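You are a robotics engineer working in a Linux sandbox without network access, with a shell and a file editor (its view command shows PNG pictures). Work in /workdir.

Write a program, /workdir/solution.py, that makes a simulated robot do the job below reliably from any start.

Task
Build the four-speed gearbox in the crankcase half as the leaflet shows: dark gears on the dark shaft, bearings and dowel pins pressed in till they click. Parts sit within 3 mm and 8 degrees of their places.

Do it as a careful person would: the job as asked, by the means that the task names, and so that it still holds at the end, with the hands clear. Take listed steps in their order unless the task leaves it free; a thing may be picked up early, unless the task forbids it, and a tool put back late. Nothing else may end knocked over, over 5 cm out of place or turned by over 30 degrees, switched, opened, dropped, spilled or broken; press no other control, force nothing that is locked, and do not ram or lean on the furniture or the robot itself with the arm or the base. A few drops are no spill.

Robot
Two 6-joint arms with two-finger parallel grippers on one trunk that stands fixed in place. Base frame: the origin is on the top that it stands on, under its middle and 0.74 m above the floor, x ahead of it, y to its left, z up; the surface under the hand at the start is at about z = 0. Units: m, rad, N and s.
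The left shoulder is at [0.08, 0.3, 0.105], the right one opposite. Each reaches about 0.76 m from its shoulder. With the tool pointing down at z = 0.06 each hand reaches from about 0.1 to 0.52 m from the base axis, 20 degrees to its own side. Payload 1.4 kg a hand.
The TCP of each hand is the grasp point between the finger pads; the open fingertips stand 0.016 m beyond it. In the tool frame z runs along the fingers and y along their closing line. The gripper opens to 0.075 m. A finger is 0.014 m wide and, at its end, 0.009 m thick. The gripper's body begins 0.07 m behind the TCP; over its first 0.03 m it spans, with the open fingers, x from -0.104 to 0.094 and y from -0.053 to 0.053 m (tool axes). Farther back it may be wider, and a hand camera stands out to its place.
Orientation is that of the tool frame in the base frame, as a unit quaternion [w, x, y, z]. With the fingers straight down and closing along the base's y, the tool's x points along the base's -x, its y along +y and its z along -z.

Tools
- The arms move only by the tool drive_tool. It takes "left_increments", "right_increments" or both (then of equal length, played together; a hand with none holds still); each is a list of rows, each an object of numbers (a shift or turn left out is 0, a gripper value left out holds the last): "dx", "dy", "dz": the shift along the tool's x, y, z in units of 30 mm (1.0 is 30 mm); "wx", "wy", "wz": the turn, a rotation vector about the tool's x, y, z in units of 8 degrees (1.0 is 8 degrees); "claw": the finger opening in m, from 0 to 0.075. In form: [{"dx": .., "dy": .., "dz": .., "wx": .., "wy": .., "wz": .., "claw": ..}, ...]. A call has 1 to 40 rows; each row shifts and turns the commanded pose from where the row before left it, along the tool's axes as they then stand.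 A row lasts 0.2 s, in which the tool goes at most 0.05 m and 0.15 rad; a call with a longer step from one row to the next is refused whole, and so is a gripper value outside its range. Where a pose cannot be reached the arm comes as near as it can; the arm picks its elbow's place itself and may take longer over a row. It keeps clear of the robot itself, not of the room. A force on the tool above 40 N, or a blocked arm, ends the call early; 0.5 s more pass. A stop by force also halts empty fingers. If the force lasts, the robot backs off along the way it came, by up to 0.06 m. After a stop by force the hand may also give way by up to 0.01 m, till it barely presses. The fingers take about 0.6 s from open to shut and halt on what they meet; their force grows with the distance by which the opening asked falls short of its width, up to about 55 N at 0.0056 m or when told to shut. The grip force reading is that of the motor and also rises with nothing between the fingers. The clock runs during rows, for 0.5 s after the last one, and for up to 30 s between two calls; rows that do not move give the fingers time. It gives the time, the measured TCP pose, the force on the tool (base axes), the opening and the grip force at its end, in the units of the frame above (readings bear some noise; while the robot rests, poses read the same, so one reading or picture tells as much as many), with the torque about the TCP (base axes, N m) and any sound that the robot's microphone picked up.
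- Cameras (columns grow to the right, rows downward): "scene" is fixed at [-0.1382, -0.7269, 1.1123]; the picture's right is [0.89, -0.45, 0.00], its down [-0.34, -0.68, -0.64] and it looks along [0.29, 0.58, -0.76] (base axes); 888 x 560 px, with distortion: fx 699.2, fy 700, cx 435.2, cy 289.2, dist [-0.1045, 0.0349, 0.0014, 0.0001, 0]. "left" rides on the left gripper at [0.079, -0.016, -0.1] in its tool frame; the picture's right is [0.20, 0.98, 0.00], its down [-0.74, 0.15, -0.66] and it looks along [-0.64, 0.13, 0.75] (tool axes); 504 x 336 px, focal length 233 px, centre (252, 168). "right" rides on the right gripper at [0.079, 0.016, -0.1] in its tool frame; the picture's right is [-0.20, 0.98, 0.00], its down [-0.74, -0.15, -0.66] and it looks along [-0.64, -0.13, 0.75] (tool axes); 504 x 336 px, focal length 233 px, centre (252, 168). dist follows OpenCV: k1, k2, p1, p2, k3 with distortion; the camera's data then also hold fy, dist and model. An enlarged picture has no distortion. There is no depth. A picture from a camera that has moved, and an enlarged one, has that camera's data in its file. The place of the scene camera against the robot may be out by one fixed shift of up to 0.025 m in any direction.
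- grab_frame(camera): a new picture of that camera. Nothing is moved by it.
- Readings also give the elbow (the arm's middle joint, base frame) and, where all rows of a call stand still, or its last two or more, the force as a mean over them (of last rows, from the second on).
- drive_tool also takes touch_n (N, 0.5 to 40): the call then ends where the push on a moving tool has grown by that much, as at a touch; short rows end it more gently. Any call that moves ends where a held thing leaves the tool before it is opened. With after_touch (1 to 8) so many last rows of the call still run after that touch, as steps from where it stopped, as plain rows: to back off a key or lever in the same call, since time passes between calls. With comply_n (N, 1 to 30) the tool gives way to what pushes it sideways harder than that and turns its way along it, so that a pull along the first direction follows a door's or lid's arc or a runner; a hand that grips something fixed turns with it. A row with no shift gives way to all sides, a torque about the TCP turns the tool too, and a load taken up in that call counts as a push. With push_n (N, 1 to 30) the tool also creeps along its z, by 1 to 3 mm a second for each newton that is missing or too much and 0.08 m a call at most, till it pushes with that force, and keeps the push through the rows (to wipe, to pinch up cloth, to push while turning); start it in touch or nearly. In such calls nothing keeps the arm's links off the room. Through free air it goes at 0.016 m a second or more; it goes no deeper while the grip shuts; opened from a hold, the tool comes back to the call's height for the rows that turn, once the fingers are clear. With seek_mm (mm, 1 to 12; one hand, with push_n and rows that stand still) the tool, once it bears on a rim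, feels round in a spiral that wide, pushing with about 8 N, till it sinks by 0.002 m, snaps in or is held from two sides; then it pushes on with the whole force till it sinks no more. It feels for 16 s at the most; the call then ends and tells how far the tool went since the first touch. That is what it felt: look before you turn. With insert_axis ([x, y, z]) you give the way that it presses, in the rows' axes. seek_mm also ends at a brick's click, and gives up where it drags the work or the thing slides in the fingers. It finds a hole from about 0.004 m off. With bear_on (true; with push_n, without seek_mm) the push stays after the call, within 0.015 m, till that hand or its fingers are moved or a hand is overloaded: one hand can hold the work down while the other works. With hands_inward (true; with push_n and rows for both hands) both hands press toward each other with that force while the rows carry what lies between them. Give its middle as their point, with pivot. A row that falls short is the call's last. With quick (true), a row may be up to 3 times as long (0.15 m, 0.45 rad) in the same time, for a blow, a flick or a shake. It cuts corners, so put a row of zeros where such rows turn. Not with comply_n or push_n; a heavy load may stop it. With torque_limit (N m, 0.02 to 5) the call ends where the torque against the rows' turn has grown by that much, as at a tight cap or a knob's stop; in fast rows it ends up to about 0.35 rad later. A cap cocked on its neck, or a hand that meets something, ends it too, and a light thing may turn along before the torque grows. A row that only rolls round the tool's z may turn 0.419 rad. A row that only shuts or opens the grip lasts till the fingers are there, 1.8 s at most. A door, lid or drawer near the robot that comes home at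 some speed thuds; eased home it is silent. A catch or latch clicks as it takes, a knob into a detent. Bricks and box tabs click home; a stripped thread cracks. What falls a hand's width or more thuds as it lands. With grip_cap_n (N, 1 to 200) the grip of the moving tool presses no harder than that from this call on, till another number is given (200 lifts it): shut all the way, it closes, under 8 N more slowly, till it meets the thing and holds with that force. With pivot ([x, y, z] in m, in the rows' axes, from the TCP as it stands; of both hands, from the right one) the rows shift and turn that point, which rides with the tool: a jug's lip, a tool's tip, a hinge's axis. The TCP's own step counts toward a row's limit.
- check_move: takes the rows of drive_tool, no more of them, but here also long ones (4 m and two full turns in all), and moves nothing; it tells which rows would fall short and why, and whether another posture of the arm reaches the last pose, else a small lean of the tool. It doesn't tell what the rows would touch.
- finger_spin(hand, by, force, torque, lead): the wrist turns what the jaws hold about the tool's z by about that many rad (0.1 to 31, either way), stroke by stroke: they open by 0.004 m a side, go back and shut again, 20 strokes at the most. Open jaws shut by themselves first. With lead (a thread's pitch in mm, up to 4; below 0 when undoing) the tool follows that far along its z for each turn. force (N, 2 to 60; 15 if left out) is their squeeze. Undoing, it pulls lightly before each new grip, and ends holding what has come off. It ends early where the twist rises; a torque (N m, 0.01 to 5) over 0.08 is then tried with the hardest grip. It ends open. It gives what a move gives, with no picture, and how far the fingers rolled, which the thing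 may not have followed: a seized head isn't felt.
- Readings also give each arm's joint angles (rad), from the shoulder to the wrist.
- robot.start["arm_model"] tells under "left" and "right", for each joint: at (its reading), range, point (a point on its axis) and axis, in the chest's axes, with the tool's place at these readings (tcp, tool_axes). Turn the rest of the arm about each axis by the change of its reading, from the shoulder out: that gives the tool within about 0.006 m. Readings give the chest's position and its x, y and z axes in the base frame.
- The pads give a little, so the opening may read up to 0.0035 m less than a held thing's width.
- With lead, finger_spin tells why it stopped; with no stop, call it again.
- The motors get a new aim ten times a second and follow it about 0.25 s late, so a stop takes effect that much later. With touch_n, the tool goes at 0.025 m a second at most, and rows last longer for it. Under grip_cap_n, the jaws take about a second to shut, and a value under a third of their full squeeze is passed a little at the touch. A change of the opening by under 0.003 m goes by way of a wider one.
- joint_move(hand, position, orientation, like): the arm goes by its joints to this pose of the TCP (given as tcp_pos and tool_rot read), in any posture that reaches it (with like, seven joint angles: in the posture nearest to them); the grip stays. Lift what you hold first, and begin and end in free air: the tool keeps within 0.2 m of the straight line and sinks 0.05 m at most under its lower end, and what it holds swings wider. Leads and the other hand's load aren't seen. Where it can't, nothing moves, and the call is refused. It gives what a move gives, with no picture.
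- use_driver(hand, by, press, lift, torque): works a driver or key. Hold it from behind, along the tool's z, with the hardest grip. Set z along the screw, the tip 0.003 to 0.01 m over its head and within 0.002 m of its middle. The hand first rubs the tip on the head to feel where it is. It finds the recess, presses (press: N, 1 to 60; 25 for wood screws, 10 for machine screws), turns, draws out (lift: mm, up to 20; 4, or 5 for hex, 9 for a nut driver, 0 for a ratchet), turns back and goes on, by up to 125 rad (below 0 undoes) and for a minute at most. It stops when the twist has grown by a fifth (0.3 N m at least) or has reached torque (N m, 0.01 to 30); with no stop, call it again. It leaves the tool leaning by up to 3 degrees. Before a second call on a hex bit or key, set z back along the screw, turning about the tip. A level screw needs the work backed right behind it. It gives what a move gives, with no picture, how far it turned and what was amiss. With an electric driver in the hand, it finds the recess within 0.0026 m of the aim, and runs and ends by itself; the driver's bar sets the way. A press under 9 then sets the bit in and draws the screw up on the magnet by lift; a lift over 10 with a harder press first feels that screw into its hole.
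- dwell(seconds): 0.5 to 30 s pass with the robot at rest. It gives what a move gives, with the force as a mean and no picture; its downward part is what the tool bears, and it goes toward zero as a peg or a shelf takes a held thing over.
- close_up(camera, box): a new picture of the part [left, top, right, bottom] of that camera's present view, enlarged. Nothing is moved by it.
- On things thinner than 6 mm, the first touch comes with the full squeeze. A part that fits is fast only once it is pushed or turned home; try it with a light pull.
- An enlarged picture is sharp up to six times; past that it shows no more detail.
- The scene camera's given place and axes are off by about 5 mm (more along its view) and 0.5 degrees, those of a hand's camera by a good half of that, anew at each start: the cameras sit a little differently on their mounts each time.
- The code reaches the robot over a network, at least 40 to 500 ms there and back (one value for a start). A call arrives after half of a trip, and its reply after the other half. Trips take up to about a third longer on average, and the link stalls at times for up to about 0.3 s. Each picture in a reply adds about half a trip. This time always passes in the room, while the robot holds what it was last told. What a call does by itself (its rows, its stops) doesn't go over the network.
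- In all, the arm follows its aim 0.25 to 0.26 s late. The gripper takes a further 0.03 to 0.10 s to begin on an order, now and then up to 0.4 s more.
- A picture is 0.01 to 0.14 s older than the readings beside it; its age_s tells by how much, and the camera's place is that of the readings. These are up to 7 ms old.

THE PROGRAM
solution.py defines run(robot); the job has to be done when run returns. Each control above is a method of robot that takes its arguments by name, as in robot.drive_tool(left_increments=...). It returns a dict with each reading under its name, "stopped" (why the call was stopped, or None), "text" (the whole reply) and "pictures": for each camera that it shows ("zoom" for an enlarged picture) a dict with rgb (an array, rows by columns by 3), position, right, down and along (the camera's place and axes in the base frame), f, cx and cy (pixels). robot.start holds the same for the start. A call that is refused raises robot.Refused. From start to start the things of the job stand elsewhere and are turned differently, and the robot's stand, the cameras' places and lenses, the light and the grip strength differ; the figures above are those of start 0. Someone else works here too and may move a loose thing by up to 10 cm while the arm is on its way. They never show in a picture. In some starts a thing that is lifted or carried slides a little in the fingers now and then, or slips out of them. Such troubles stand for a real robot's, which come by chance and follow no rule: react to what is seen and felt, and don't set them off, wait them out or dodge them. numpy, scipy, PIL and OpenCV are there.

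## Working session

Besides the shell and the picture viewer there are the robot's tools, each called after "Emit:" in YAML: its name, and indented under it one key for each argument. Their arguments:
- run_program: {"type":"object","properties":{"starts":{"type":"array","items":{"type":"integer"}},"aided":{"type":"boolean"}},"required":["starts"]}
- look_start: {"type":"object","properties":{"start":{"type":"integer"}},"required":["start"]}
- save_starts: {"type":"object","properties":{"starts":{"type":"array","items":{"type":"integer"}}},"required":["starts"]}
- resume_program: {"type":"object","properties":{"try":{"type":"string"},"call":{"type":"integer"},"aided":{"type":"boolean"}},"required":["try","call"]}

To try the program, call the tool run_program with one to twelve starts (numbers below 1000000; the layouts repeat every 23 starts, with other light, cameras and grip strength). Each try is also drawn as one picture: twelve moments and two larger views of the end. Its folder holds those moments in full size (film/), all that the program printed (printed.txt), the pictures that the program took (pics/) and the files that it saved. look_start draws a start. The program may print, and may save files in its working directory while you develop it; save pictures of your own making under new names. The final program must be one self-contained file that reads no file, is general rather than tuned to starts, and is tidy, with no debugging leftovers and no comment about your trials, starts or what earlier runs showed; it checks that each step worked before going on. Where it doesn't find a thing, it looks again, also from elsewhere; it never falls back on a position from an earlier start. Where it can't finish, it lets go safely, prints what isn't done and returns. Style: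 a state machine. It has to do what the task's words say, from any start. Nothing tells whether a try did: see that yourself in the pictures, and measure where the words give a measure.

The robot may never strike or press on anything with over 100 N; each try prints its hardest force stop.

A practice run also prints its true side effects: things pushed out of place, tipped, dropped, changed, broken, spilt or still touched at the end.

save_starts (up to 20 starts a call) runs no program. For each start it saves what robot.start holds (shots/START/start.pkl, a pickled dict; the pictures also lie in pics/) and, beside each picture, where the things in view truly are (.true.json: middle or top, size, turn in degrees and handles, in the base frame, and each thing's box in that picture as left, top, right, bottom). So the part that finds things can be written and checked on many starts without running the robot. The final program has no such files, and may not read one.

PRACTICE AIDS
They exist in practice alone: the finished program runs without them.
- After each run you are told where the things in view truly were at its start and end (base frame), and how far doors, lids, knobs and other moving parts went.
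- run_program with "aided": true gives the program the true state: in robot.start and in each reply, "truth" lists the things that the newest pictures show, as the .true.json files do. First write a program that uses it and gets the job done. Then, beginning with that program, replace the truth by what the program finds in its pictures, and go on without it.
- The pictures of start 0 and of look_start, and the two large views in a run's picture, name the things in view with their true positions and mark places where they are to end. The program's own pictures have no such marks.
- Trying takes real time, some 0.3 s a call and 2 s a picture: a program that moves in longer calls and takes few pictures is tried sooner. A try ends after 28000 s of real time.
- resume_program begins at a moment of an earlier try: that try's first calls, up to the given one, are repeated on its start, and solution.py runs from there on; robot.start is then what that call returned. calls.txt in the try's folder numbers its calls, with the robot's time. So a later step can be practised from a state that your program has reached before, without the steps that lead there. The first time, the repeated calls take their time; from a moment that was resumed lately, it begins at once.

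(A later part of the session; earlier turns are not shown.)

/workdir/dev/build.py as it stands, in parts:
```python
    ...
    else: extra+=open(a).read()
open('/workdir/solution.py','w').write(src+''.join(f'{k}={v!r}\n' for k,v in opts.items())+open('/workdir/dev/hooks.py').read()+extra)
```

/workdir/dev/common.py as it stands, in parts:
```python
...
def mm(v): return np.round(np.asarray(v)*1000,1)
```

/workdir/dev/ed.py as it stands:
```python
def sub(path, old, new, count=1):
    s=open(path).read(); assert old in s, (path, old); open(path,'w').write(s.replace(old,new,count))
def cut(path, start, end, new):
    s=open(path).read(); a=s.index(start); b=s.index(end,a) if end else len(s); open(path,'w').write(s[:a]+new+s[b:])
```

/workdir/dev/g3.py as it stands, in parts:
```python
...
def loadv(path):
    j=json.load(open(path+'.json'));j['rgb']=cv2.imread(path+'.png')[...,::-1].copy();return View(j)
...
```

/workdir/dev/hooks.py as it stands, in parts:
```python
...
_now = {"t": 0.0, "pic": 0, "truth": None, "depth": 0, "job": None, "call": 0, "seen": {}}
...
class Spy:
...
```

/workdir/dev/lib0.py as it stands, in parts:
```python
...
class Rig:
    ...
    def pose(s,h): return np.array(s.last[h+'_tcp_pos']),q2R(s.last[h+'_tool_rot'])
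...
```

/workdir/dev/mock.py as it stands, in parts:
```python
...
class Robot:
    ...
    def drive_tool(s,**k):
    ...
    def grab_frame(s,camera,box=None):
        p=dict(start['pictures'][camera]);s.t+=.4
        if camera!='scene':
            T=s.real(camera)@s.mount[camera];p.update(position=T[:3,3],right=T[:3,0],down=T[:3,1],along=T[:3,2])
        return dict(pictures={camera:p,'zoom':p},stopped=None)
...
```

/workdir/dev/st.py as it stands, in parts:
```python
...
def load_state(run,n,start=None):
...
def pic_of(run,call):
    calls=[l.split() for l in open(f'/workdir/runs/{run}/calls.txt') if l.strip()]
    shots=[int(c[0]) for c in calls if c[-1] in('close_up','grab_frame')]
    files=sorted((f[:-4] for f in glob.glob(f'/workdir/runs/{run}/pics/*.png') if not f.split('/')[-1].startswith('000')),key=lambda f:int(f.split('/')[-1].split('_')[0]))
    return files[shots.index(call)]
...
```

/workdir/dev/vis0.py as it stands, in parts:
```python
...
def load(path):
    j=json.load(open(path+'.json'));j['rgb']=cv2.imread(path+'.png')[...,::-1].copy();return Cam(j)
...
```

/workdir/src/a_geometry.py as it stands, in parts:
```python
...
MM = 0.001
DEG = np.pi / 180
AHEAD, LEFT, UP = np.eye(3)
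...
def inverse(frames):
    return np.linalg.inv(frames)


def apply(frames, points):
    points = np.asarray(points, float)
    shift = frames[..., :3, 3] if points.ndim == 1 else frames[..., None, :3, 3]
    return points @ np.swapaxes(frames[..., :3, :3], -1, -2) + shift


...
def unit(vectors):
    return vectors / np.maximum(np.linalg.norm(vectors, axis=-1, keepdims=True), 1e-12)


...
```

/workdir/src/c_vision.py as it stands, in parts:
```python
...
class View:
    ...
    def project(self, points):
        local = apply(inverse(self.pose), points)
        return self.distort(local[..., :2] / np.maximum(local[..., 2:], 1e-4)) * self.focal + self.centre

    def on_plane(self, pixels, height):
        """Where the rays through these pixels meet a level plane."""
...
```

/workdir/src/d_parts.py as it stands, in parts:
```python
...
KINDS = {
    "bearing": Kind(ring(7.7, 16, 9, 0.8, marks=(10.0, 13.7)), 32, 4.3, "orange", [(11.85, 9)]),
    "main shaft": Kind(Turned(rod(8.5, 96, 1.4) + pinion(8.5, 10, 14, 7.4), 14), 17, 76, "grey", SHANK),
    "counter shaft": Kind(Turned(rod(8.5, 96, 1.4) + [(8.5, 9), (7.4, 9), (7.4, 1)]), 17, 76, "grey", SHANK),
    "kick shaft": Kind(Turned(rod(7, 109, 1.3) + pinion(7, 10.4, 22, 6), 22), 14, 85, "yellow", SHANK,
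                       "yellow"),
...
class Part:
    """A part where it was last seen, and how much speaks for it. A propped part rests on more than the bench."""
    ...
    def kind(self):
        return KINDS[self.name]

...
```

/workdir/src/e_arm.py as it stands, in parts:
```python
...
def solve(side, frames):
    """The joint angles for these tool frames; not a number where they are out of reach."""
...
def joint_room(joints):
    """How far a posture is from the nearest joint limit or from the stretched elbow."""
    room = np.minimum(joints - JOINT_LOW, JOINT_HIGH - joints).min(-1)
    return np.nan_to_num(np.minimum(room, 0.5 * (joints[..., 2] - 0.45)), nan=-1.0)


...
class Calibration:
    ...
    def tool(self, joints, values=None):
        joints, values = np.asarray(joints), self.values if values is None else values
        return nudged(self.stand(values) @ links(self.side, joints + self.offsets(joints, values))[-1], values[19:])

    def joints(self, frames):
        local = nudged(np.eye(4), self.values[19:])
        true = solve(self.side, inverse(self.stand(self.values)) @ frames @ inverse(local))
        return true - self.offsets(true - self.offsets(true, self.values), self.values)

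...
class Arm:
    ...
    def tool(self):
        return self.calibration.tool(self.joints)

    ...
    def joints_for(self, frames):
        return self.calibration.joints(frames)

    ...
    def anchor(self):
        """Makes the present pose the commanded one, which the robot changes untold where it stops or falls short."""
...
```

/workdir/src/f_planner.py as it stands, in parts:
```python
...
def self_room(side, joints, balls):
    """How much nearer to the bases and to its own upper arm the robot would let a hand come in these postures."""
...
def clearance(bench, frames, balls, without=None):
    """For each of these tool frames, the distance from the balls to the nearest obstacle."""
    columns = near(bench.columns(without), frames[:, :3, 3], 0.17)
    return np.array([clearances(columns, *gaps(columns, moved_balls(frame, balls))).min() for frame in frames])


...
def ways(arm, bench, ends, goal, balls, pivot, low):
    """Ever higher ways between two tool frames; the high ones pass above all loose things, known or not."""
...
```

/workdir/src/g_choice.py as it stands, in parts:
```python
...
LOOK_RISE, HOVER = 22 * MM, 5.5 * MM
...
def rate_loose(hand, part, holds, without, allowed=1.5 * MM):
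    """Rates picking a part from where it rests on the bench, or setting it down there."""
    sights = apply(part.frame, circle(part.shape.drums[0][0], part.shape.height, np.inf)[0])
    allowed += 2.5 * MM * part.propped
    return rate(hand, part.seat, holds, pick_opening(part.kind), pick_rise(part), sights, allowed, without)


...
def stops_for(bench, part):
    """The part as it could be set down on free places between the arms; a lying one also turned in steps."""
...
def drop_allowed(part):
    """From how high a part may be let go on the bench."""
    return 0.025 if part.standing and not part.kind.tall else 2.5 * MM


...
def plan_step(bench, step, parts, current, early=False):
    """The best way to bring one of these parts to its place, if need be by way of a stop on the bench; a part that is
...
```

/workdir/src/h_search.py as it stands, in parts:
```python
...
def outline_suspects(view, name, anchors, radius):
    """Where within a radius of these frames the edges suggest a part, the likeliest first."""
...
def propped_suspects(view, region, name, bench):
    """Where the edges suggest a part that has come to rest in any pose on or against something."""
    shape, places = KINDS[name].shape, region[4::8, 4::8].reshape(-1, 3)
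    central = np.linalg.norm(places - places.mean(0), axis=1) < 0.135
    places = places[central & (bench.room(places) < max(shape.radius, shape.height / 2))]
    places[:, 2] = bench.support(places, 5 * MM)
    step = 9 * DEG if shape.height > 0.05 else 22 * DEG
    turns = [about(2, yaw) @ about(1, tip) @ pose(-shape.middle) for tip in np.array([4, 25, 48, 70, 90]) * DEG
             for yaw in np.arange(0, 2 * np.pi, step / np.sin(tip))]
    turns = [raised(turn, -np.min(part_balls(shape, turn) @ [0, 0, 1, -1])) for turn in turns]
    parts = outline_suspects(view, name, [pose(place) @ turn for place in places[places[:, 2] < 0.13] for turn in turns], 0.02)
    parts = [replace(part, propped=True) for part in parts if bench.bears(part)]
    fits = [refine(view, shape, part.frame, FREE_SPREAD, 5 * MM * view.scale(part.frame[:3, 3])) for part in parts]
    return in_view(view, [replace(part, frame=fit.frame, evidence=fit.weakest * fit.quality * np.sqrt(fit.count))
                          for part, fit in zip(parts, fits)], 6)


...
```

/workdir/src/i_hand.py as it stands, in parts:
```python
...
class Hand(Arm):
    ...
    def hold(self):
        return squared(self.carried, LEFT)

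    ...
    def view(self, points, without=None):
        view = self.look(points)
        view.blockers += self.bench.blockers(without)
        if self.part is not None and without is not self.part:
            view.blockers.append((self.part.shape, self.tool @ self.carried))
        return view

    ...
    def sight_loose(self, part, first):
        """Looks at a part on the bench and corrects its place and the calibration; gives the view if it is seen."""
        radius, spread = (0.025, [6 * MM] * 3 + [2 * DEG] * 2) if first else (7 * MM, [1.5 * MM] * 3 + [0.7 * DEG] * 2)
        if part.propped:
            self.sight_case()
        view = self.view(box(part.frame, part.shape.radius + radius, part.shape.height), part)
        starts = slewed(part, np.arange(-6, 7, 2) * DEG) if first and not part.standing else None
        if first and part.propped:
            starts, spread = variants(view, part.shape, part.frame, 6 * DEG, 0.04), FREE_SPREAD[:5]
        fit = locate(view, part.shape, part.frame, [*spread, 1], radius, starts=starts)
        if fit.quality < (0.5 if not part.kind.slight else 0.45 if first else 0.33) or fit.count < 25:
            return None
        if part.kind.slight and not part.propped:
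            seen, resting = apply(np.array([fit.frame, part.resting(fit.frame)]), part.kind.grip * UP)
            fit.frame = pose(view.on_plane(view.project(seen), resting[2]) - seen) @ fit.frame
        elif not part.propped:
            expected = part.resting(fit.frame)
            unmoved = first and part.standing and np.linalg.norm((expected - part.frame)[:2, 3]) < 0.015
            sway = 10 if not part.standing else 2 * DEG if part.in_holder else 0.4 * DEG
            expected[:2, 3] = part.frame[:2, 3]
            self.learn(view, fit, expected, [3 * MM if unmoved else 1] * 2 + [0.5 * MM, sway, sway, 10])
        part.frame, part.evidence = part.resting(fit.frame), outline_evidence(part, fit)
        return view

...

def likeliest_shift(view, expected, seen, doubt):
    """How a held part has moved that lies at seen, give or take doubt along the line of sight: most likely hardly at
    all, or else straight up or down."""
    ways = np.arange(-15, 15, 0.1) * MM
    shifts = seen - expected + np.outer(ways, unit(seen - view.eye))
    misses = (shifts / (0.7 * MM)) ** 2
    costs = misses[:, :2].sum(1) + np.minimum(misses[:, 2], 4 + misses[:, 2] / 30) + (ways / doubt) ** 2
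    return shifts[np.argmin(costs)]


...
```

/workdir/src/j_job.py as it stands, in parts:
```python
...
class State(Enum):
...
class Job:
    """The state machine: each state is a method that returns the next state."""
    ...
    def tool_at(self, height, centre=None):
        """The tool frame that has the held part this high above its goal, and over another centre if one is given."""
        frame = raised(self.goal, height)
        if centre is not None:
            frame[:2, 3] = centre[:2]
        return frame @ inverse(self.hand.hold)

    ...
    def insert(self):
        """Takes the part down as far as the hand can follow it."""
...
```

```bash
cd /workdir && cat > /tmp/e8.py <<'EOF'
import sys; sys.path.insert(0,'/workdir/dev')
from ed import sub
sub('src/i_hand.py','''        if part.kind.slight and not part.propped:
            seen, resting = apply(np.array([fit.frame, part.resting(fit.frame)]), part.kind.grip * UP)
            fit.frame = pose(view.on_plane(view.project(seen), resting[2]) - seen) @ fit.frame
        elif not part.propped:
            expected = part.resting(fit.frame)
            unmoved = first and part.standing and np.linalg.norm((expected - part.frame)[:2, 3]) < 0.015
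            sway = 10 if not part.standing else 2 * DEG if part.in_holder else 0.4 * DEG
''','''        if part.kind.slight and not part.propped:
            seen, resting = apply(np.array([fit.frame, part.resting(fit.frame)]), part.kind.grip * UP)
            fit.frame = pose(shift_to_level(view, seen, resting[2], (4 if first else 1.3) * MM)) @ fit.frame
        if not part.propped:
            expected, firm = part.resting(fit.frame), part.standing and not part.kind.slight
            unmoved = first and firm and np.linalg.norm((expected - part.frame)[:2, 3]) < 0.015
            sway = 10 if not firm else 2 * DEG if part.in_holder else 0.4 * DEG
''')
sub('src/i_hand.py','''def likeliest_shift(view,''','''def shift_to_level(view, seen, height, doubt):
    """How far to move a point, which lies at seen give or take doubt along the line of sight, toward the height that
    it should have: the flatter the view, the less that height tells."""
    spread = doubt * unit(view.eye - seen)[2]
    return (view.on_plane(view.project(seen), height) - seen) * spread ** 2 / (spread ** 2 + MM ** 2)


def likeliest_shift(view,''')
sub('src/h_search.py','''    parts = outline_suspects(view, name, [pose(place) @ turn for place in places[places[:, 2] < 0.13] for turn in turns], 0.02)
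''','''    places = places[places[:, 2] < (0.06 if KINDS[name].slight else 0.13)]
    parts = outline_suspects(view, name, [pose(place) @ turn for place in places for turn in turns], 0.02)
''')
EOF
python3 /tmp/e8.py && ls dev | tr '\n' ' ' && cat dev/build.py && grep -l "resume\|state[0-9]*.pkl" dev/*.py | tr '\n' ' '
```

```text
a.png b.png ba0.pkl ba1.pkl ba2.pkl ba3.pkl build.py c1.py cases.pkl chk.py common.py data.py drops.py dz.py e2.py e3.py e4.py ed.py extra.py g1.py g2.py g3.py g4.py g5.py g6.py g7.py g8.py holds.py hooks.py ins.py k0.py k1.py k2.py k3.py k4.py k5.py k6.py k7.py k8.py leaflet.png lib0.py lowq.py m1.png mock.py mont.py o1.txt o2.txt obs.pkl ov.py ov2.py p1.py p2.py p3.py p4.py p5.py p6.py p7.py p8.py p9.py pin2.py pins.py plot.py probe.py probe1.py probe2.py pv.py q.py q1.py q2.py q3.py rect.py s1.py s2.py s3.py s4.py s5.py s6.py s81.py slips.py sm.py snaps.py st.py t1.py t2.py t3.py t4.py t5.py t6.py t7.py t8.py t9.py u1.py u2.py u3.py v1.py v2.py v3.py v4.py v5.py v6.py v7.py vis0.py w1.py w10.py w11.py w2.py w3.py w4.py w5.py w6.py w7.py w8.py w9.py x1.py x10.py x11.py x12.py x13.py x2.py x3.py x4.py x5.py x6.py x7.py x8.py x9.py y1.py y2.py y3.py import glob,sys
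src='\n\n\n'.join(open(f).read().rstrip('\n') for f in sorted(glob.glob('/workdir/src/*.py')))+'\n'
if len(sys.argv)>1 and sys.argv[1]=='final': open('/workdir/solution.py','w').write(src);sys.exit()
opts=dict(VERBOSE=0,STOP_AFTER=0,DROP={});extra=''
for a in sys.argv[1:]:
    if '=' in a: k,v=a.split('=',1);opts[k]=eval(v)
    else: extra+=open(a).read()
open('/workdir/solution.py','w').write(src+''.join(f'{k}={v!r}\n' for k,v in opts.items())+open('/workdir/dev/hooks.py').read()+extra)
dev/p7.py dev/p9.py dev/st.py dev/t8.py dev/v3.py 
```

```bash
cd /workdir && cat > dev/mkres.py <<'EOF'
import sys,base64,pickle
run,n=sys.argv[1],int(sys.argv[2]);tail=sys.argv[3] if len(sys.argv)>3 else ''
raw=open(f'/workdir/runs/{run}/state{n:02d}.pkl','rb').read();print('call',pickle.loads(raw)['call'])
open('/tmp/res_extra.py','w').write(f'''
import base64
def run(robot):
    t0=time.time();d=pickle.loads(base64.b64decode({base64.b64encode(raw)!r}));spy=Spy.__new__(Spy)
    start=dict(robot.drive_tool(left_increments=[{{}}]));start["pictures"]={{c:robot.grab_frame(camera=c)["pictures"][c] for c in("scene","left","right")}}
    class R:
        def __getattr__(s,k): return getattr(robot,k)
    r=R();r.start=start;job=Job(Spy(r));_now["job"]=job
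    for a,s in zip(job.hands,d["arms"]):
        c=a.calibration;c.values,c.covariance,c.learnt_at,a.mount,a.sag,a.band,a.stated_mount=s["values"],s["covariance"],s["learnt_at"],s["mount"],s["sag"],s["band"],s["stated"]
        a.anchor()
    b=job.bench;b.case,b.card,b.holder=d["case"],d["card"],d["holder"];b.loose=[Part(*p) for p in d["loose"]];b.built=[Part(*p) for p in d["built"]]
    job.placed=list(zip(job.steps,b.built));job.steps=job.steps[{n}:];job.lookout.whole.pose=d["scene"];job.unseen=np.zeros((0,3))
    job.hand=next((a for a in job.hands if a.name==d["arm"]),None)
    first=State.CHOOSE
    {tail}
    Job.survey=lambda self: first
    job.run();print("left",len(job.steps),"real",round(time.time()-t0))
''')
EOF
python3 dev/mkres.py 024_start77 18 && python3 dev/build.py /tmp/res_extra.py && sed -n '626,632p' runs/024_start77/calls.txt
```

```text
call 629
626 1431.7 s drive_tool
627 1433.7 s drive_tool
628 1433.8 s close_up
629 1434.5 s close_up
630 1447.7 s joint_move
631 1453.0 s drive_tool
632 1453.1 s close_up
```

Emit:
resume_program:
  try: "024_start77"
  call: 629

```text
start 77: the program ran to its end; ended at 2289 s after 207 calls; force stops 0; side effects: gb bush1 on the floor; picture: runs/025_start77/film.png
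truly, at the start (base frame, m): dark main shaft middle [0.469, -0.449, 0.054], turned -92.0 degrees; bright counter shaft middle [0.467, -0.504, 0.054], turned -92.0 degrees; shift drum middle [0.323, -0.708, 0.041], turned 63.0 degrees; kick starter shaft middle [0.165, -0.553, 0.055], turned -16.0 degrees; white-ringed bright gear middle [0.448, -0.057, 0.008], turned 139.0 degrees; red-ringed bright gear middle [0.277, -0.072, 0.008], turned 170.0 degrees; red-ringed dark gear middle [0.488, -0.142, 0.008], turned 145.0 degrees; yellow-ringed bright gear middle [0.269, -0.172, 0.008], turned -23.0 degrees; yellow-ringed dark gear middle [0.498, -0.274, 0.008], turned 107.0 degrees; blue-ringed bright gear middle [0.368, 0.108, 0.008], turned -57.0 degrees; blue-ringed dark gear middle [0.125, -0.122, 0.008], turned 121.0 degrees; spacer ring middle [0.488, -0.383, 0.005], turned -9.0 degrees; bronze bush middle [0.246, -0.48, 0.007], turned 108.0 degrees; spacer ring middle [0.314, -0.529, 0.005], turned -65.0 degrees; bronze bush middle [0.272, -0.583, 0.007], turned 98.0 degrees; shaft bearing middle [0.241, -0.672, 0.005], turned 31.0 degrees
truly, at the end (base frame, m): dark main shaft middle [0.36, -0.255, 0.075], turned -92.0 degrees; bright counter shaft middle [0.379, -0.336, 0.051], turned -154.0 degrees; shift drum middle [0.408, -0.27, 0.067], turned 100.0 degrees; kick starter shaft middle [0.364, -0.333, 0.06], turned 39.0 degrees; white-ringed bright gear middle [0.342, -0.3, 0.047], turned 34.0 degrees; red-ringed bright gear middle [0.356, -0.3, 0.069], turned -153.0 degrees; red-ringed dark gear middle [0.36, -0.256, 0.058], turned -156.0 degrees; yellow-ringed bright gear middle [0.357, -0.292, 0.084], turned 133.0 degrees; yellow-ringed dark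 gear middle [0.36, -0.255, 0.073], turned -170.0 degrees; blue-ringed bright gear middle [0.36, -0.301, 0.1], turned 171.0 degrees; blue-ringed dark gear middle [0.359, -0.254, 0.088], turned 180.0 degrees; spacer ring middle [0.371, -0.452, 0.005], turned 175.0 degrees; spacer ring middle [0.359, -0.254, 0.101], turned 55.0 degrees; dowel pin middle [0.33, -0.208, 0.052], turned -172.0 degrees; shaft bearing middle [0.36, -0.258, 0.031], turned -143.0 degrees; distance tube middle [0.26, 0.345, 0.022], turned -90.0 degrees
Not done: kick shaft (kick) is not in place.
left 1 real 1357
```

```bash
cd /workdir && grep -v "^ *[0-9]* *[0-9.]* *$" runs/025_start77/log.txt | cut -c1-200 | head -90
```

```text
   2 1440.9 CHOOSE ('dowel pin', 'far pin')
   2 1440.9   plan right relay [244.   -7.4   0. ] True cost 23.2 tilt 47.0 spin -0.0 from [ 279.2 -355.1] 
   2 1440.9 APPROACH 
   5 1449.3   fit dowel pin q0.68 n108 d [-5.7  0.3  3.2] [ 0.1  1.5 11.2] at [ 273.5 -354.8    3.2] z [1.5 0.1]
   6 1449.3 GRASP 
   7 1450.7   centre True 0 [-0.6  0.2] h -0.5
   9 1451.9   fit dowel pin q0.73 n106 d [-0.4  0.4  0.6] [ -0.1   0.4 -11.7] at [ 278.5 -354.3    0.6] z [0.4 0.1]
  16 1458.9   centre False 7 [-0.1  0.3] h 1.4
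  19 1461.7   fit dowel pin q0.76 n70 d [-3.6  0.3  0.7] [ 0.5  1.4 -5. ] at [ 275.9 -353.7   16.4] z [ 2.6 -0.9]
  19 1461.7   hold [14.7 -0.1 26.1] [-41.3   0.4] w 8.1 
  19 1461.7 SET_DOWN 
  19 1461.7   route 27 [23 41 61 80 80 80 80 74 48 29 29 29 29 22]
  21 1465.2   EXC Interrupted('something holds the hand back') ['set_down:2308', 'travel:1906', 'follow:2747', 'follow:965', 'check_free:976']
  21 1465.2 RECOVER 
  24 1468.8 SET_DOWN 
  24 1468.8   route 25 [105  91  91  91  82  50  39  29  29  29  29  29  22]
  26 1474.9   fit dowel pin q0.76 n70 d [-0.1 -2.3  0.6] [ 0.4 -0.5  4.2] at [245.3 -10.2  19.2] z [0.7 0.2]
  28 1477.9   contact line miss [0.9 1.1 3.5] F [ 0.4 -0.6  2.9]
  31 1481.6 CHOOSE ('dowel pin', 'far pin')
  31 1481.6   plan right  cost 8.3 tilt -5.0 spin 36.0 from [244.9  -6.3] 
  31 1481.6 APPROACH 
  34 1488.0   fit dowel pin q0.78 n120 d [ 0.1  1.1 -1.5] [ 1.4 -0.1  5.3] at [245.   -5.2  -1.5] z [1.4 0.1]
  35 1488.0 GRASP 
  36 1489.5   centre True 0 [-0.4 -0.4] h -1.5
  38 1490.7   fit dowel pin q0.56 n120 d [ 0.1 -0.1  0.2] [  0.1  -0.1 -21.5] at [245.4  -5.1   0.2] z [ 0.1 -0.1]
  39 1491.8   centre True 1 [-0. -0.] h 0.4
  42 1494.4   fit dowel pin q0.72 n45 d [ 0.6  0.5 -1.6] [1.6 0.1 0.4] at [246.3  -4.9  19.9] z [ 1.5 -0.2]
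  42 1494.4   hold [-2.7 -0.1 30.6] [5.3 0.1] w 8.3 
  42 1494.4 CARRY 
  42 1494.4   route 31 [ 28  29  29  29  29  29  29  48  52  80 120 135 135 137 101  73]
  44 1502.0   fit Case q0.77 n256 d [ 0.2 -1.3 -0.9] [-0.3  0.1 -0. ] at [ 351.9 -314.7   -0.9] z [0.1 0.3]
  45 1502.0   fit dowel pin q0.69 n45 d [ 0.4  0.4 -1.3] [ 1.  -0.5  2. ] at [ 403.5 -378.    74.7] z [ 0.4 -1.2]
  46 1504.0   hold [-2.8 -0.1 30.9] [5.3 0.1] w 8.3 short 0.0 spin 35.7
  46 1504.0 ALIGN 
  46 1504.0   centre True 0 [-0.5  1.4] h -1.2
  47 1504.0   fit Case q0.77 n192 d [-0.7 -0.8  0.1] [-0.2  1.  -0. ] at [ 351.  -314.2    0.1] z [1.  0.2]
  49 1506.2   centre True 2 [-0.1  0.3] h 0.1
  49 1506.2 ENTER 
  50 1508.2   lower [-0.5  0.8 -2.9] aim -7.0 F [-2.   0.9  2.8]
  50 1508.2   height 7.1
  50 1508.2 INSERT 
  51 1509.5     . drive r 4  p [ 411.2 -365.1   71.1] F [ 0.1 -0.6  5.6] w 8.3 57.2  {'heard': 'snap'}
  51 1509.5   bear 10 [ 0.1 -0.6  5.6] [ 402.  -378.7   71.1] True
  52 1510.3   height 0.1
  52 1510.3 RELEASE 
  55 1514.3 CHECK 
  56 1514.3   fit Case q0.79 n223 d [-1.   1.9  1. ] [0.1 0.1 0.1] at [ 350.7 -311.5    1. ] z [ 0.1 -0.1]
  57 1514.3   fit dowel pin q0.56 n101 d [-0.1  0.3 -0.3] [2.1 0.6 0.2] at [ 401.4 -381.1   40.7] z [2.2 0.3]
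  57 1514.3 CHOOSE 
  57 1514.3 INSPECT 
  59 1519.0   fit Case q0.71 n248 d [ 0.4 -0.3 -0. ] [ 0.1  0.  -0.1] at [ 352.2 -313.8   -0. ] z [ 0.  -0.1]
  60 1519.0   fit kick shaft q0.33 n265 d [-1.6  3.4 -8.2] [-5.1  4.8  2. ] at [ 349.9 -357.    17.8] z [-6.4  1.9]
  61 1519.0   fit bronze bush q0.34 n88 d [-3.1  3.1 -7.3] [-2.8 -2.1  0.8] at [ 348.8 -269.8   97.7] z [-2.3 -2.6]
  62 1519.0   fit bronze bush q0.61 n81 d [-0.4 -2.8 -9.4] [-2.4 -2.7  4.5] at [ 351.3 -316.2   95.6] z [ 0.8 -3.5]
  63 1519.0   fit shift drum q0.71 n139 d [-0.4 -0.1  0.3] [-0.2  1.  23. ] at [ 399.5 -285.4   26.3] z [0.8 0.3]
  63 1519.0   fit shift drum q0.71 n139 d [-0.   0.   0.1] [-0.2 -0.   6.1] at [ 399.9 -285.3   26.1] z [0.7 0.2]
  63 1519.0   fit shift drum q0.72 n138 d [-0.   0.   0.1] [ 2.3  0.5 10.9] at [ 399.9 -285.3   26.1] z [0.7 0.2]
  63 1519.0   fit shift drum q0.07 n111 d [-0.   0.  -0.1] [-1.6 -0.2  0.3] at [ 399.8 -285.3   25.9] z [-5.1  3.4]
  65 1523.8   fit Case q0.76 n330 d [ 0.2  2.  -0.1] [0.4 0.1 0.2] at [ 351.9 -311.4   -0.1] z [ 0.1 -0.4]
  66 1523.8   fit kick shaft q0.16 n218 d [ 1.6  1.9 -0.7] [ 1.4  4.2 -3.7] at [ 353.1 -358.5   25.3] z [-0.2  4.6]
  67 1523.8   fit bronze bush q0.43 n99 d [ -0.5   3.9 -10. ] [ -4.5   2.8 -10.6] at [ 351.4 -269.    95. ] z [-4.7  2.3]
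  68 1523.8   fit bronze bush q0.61 n80 d [-2.1 -0.6 -7.1] [-2.7 -2.7 23.5] at [ 349.6 -314.    97.9] z [ 1.2 -3.5]
  70 1527.4   fit Case q0.76 n274 d [ 1.2 -2.9  0.7] [-0.2 -0.2 -0.2] at [ 353.  -316.3    0.7] z [-0.2  0.2]
  71 1527.4   fit kick shaft q0.18 n266 d [-0.8  0.3 -7.1] [-4.3 -0.6  6.2] at [ 350.7 -360.1   18.9] z [-2.8 -2.5]
  72 1527.4   fit bronze bush q0.35 n84 d [ -1.9   3.7 -10.2] [ 4.4  0.7 -4.9] at [ 350.1 -269.2   94.8] z [4.3 1.3]
  73 1527.4   fit bronze bush q0.55 n78 d [-2.2 -2.  -7.5] [-3.4 -2.5 14.9] at [ 349.6 -315.4   97.5] z [ 0.5 -4.2]
  73 1527.4 SEARCH 
  75 1530.3   detect 75 1 17s 
  78 1550.9   detect 77 1 31s kick shaft LYING PROPPED [ 356. -347.] 101
  78 1550.9   lost kick shaft []
  78 1550.9   case [ 351.7 -313.4    0. ] card [ 526.  -304.7    0. ] missing []
  78 1550.9    kick shaft LYING PROPPED [ 356. -347.] 101
  78 1550.9 CHOOSE ('kick shaft', 'kick')
  78 1550.9   plan left  cost inf tilt 34.6 spin 0.0 from [ 356.2 -347.4] LYING
  78 1550.9 CHOOSE ('kick shaft', 'kick')
  78 1550.9 SEARCH 
  80 1575.3   detect 80 1 17s 
  83 1595.6   detect 82 1 29s kick shaft LYING PROPPED [ 357. -346.] 91
  83 1595.6   lost kick shaft []
  83 1595.6   case [ 351.7 -313.4    0. ] card [ 526.  -304.7    0. ] missing []
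  83 1595.6    kick shaft LYING PROPPED [ 357. -346.] 91
  83 1595.6 CHOOSE ('kick shaft', 'kick')
  83 1595.6   plan left  cost inf tilt 33.4 spin -0.0 from [ 357.2 -346.5] LYING
  83 1595.6 CHOOSE ('kick shaft', 'kick')
  83 1595.6 SEARCH 
  85 1619.4   detect 85 1 18s 
  88 1640.4   detect 87 1 32s kick shaft LYING PROPPED [ 356. -348.] 98
  90 1663.0   detect 90 1 17s 
  92 1683.8   detect 92 1 20s 
  95 1706.7   detect 94 1 35s kick shaft LYING PROPPED [ 355. -348.] 115
```

View /workdir/runs/025_start77/film.png

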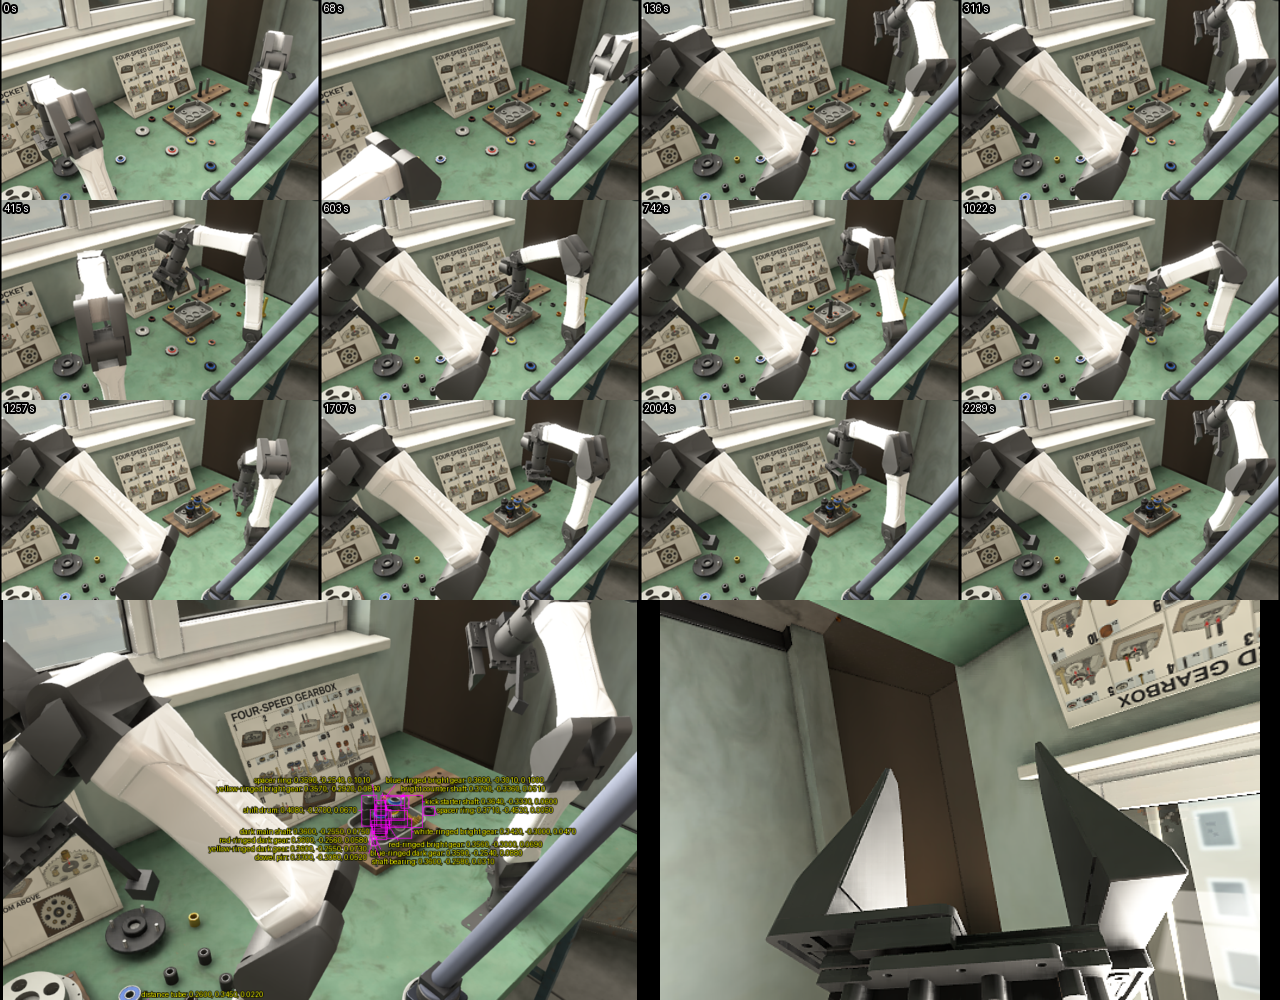

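```bash
cd /workdir/dev && cat > r77.py <<'EOF'
from st import *
run='025_start77'
job=load_state(run,18);h=job.hands[1];b=job.bench
rec=pickle.load(open(f'/workdir/runs/{run}/rec.pkl','rb'))
for r in rec:
    if 15<=r[0]<=26: print(r[0],r[1],'cmd',mm(r[2][:3,3]),'got',mm(r[3][:3,3]),np.degrees(r[3][:3,2]).round(),'F',r[4],r[6])
r=[r for r in rec if r[0]<=19][-1];h.joints=solve(-1,r[3]);h.commanded=r[2];h.opening=0.0081
print('joints',h.joints.round(2),'tool',mm(h.tool[:3,3]))
part=b.loose[0];part.frame=pose([0.2785,-0.3543,0]);plan=plan_step(b,job.step,[part],h);job.plan=plan;job.hand=h
print(plan.cost,mm(plan.stop.place))
b.loose.remove(part);h.part=part;h.carried=inverse(h.tool)@pose(apply(h.tool,[0.0147,0,0.0261]))
options=[]
for stop in [plan.stop,*stops_for(b,part)]:
    rating=rate_loose(h,stop,h.hold[None],part,0.1)
    costs=rating.cost[0]+30*(rating.short[0]>drop_allowed(stop))+5*(stop is not plan.stop)
    options+=zip(costs,rating.frames,rating.short[0])
c,job.goal,short=min(options,key=lambda o:o[0])
goal=h.joints_for(job.tool_at(short+LOOK_RISE));print('goal',goal.round(2),c)
balls=h.balls();pivot=h.carried[:3,3];ends=np.array([h.tool,h.calibration.tool(goal)])
for stations in ways(h,b,ends,goal,balls,pivot,True):
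    if np.isnan(stations).any(): print('nan');continue
    frames=h.calibration.tool(stations);cl=clearance(b,frames,balls);sr=self_room(h.side,stations,balls)
    clear=np.minimum(cl,sr+0.02)
    distances=np.linalg.norm(frames[:,None,:3,3]-ends[:,:3,3],axis=-1)
    slack=(clear-np.minimum((clear[[0,-1]]-3*MM+0.15*distances).min(1),0.025)).min()
    print('slack',mm(slack),'jr',joint_room(stations[1:]).min().round(2),'clear',mm(cl[:24]).round(),'self',mm(sr[:24:2]).round())
    print('   ',mm(apply(frames,pivot)[:30:3]).round().astype(int).tolist())
    if slack>=0:break
pickle.dump((h.joints,goal,h.carried),open('/tmp/r77.pkl','wb'))
EOF
timeout 200 python3 r77.py; cat ../runs/025_start77/calls.txt | sed -n '645,660p'
```

```text
645 1455.0 s drive_tool
646 1456.0 s drive_tool
647 1457.0 s drive_tool
648 1458.0 s drive_tool
649 1458.9 s drive_tool
650 1459.9 s drive_tool
651 1461.7 s drive_tool
652 1461.7 s close_up
653 1464.4 s drive_tool
654 1465.2 s joint_move
655 1466.0 s drive_tool
656 1468.0 s drive_tool
657 1468.8 s joint_move
658 1474.9 s drive_tool
659 1475.0 s close_up
660 1476.5 s drive_toolTraceback (most recent call last):
  File "/workdir/dev/r77.py", line 4, in <module>
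    rec=pickle.load(open(f'/workdir/runs/{run}/rec.pkl','rb'))
                    ~~~~^^^^^^^^^^^^^^^^^^^^^^^^^^^^^^^^^^^^^
FileNotFoundError: [Errno 2] No such file or directory: '/workdir/runs/025_start77/rec.pkl'
```

```bash
cd /workdir/dev && ls ../runs/025_start77/pics | sort -n | awk -F_ '$1>=190 && $1<=215' | grep png | tr '\n' ' '; python3 - <<'EOF'
import re
s=open('r77.py').read()
a=s.index("rec=pickle");b=s.index("print('joints'")
s=s[:a]+"""v=loadv(pic_of(run,652));d=pickle.load(open('/workdir/runs/024_start77/state18.pkl','rb'))['arms'][1]
h.joints=solve(-1,v.pose@inverse(d['stated']));h.commanded=h.reading;h.opening=0.0081
"""+s[b:]
open('r77.py','w').write(s)
EOF
timeout 200 python3 r77.py
```

```text
Traceback (most recent call last):
  File "/workdir/dev/r77.py", line 4, in <module>
    v=loadv(pic_of(run,652));d=pickle.load(open('/workdir/runs/024_start77/state18.pkl','rb'))['arms'][1]
            ~~~~~~^^^^^^^^^
  File "/workdir/dev/st.py", line 15, in pic_of
    return files[shots.index(call)]
           ~~~~~^^^^^^^^^^^^^^^^^^^
IndexError: list index out of range
```

```bash
cd /workdir/dev && ls ../runs/025_start77/pics | sort -n | grep png | head -12 | tr '\n' ' '; ls ../runs/025_start77/pics | wc -l; sed -n '628,654p' ../runs/025_start77/calls.txt | grep -v drive | tr '\n' ';'
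```

```text
672_zoom.png 674_scene.png 675_left.png 676_right.png 681_zoom.png 685_zoom.png 695_zoom.png 702_zoom.png 710_zoom.png 714_zoom.png 718_zoom.png 720_zoom.png 204
628 1437.5 s close_up;629 1438.2 s close_up;631 1439.1 s grab_frame;632 1439.2 s grab_frame;633 1439.3 s grab_frame;634 1440.1 s joint_move;635 1440.9 s joint_move;636 1444.2 s joint_move;638 1449.4 s close_up;639 1449.5 s check_move;642 1452.0 s close_up;652 1461.7 s close_up;654 1465.2 s joint_move;
```

```bash
cd /workdir/dev && sed -i "s#loadv(pic_of(run,652))#loadv('/workdir/runs/025_start77/pics/695_zoom')#" r77.py && timeout 200 python3 r77.py
```

```text
joints [-0.29 -0.77  2.76  0.36  1.39 -0.2 ] tool [ 270.7 -353.7   45.4]
Traceback (most recent call last):
  File "/workdir/dev/r77.py", line 8, in <module>
    print(plan.cost,mm(plan.stop.place))
                       ^^^^^^^^^^^^^^^
AttributeError: 'NoneType' object has no attribute 'place'
```

```bash
cd /workdir/dev && sed -i "s#part.frame=pose(\[0.2785,-0.3543,0\]);plan#plan#" r77.py && timeout 200 python3 r77.py
```

```text
joints [-0.29 -0.77  2.76  0.36  1.39 -0.2 ] tool [ 270.7 -353.7   45.4]
Traceback (most recent call last):
  File "/workdir/dev/r77.py", line 8, in <module>
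    print(plan.cost,mm(plan.stop.place))
                       ^^^^^^^^^^^^^^^
AttributeError: 'NoneType' object has no attribute 'place'
```

```bash
cd /workdir/dev && sed -i "s#run='025_start77'#run='024_start77'#; s#^print(plan.cost,mm(plan.stop.place))#print(plan.cost,[(q.name,mm(q.place)) for q in b.loose],len(b.built));plan.stop=Part('dowel pin',pose([0.244,-0.0074,0]))#" r77.py && timeout 200 python3 r77.py
```

```text
joints [-0.29 -0.77  2.76  0.36  1.39 -0.2 ] tool [ 271.1 -355.    45.7]
23.21742569404544 [('dowel pin', array([ 279.2, -355.1,    0. ]))] 18
goal [ 1.03 -0.12  2.4   0.04  1.57 -0.  ] 0.3797597426613372
slack 3.0 jr 0.35 clear [ 0.  8.  7. 10. 20. 33. 35. 35. 35. 35. 36. 36. 36. 36. 36. 36. 37. 37. 37. 38. 38. 38. 38. 38.] self [14. 17. 16. 10.  9.  8.  7.  6.  5.  5.  6.  7.]
    [[279, -355, 17], [289, -357, 55], [279, -350, 80], [278, -338, 80], [278, -324, 80], [276, -308, 80], [275, -292, 80], [274, -275, 80], [273, -257, 80], [272, -238, 80]]
```

```bash
cd /workdir; ls; wc -l src/*; cat dev/build.py
```

```text
__pycache__
dev
pics
runs
shots
solution.py
src
src_014
src_015
src_017
src_019
src_022
src_023
src_024
src_old
start0
   105 src/a_geometry.py
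   123 src/b_shapes.py
   229 src/c_vision.py
   242 src/d_parts.py
   375 src/e_arm.py
   276 src/f_planner.py
   211 src/g_choice.py
   260 src/h_search.py
   195 src/i_hand.py
   592 src/j_job.py
  2608 total
import glob,sys
src='\n\n\n'.join(open(f).read().rstrip('\n') for f in sorted(glob.glob('/workdir/src/*.py')))+'\n'
if len(sys.argv)>1 and sys.argv[1]=='final': open('/workdir/solution.py','w').write(src);sys.exit()
opts=dict(VERBOSE=0,STOP_AFTER=0,DROP={});extra=''
for a in sys.argv[1:]:
    if '=' in a: k,v=a.split('=',1);opts[k]=eval(v)
    else: extra+=open(a).read()
open('/workdir/solution.py','w').write(src+''.join(f'{k}={v!r}\n' for k,v in opts.items())+open('/workdir/dev/hooks.py').read()+extra)
```

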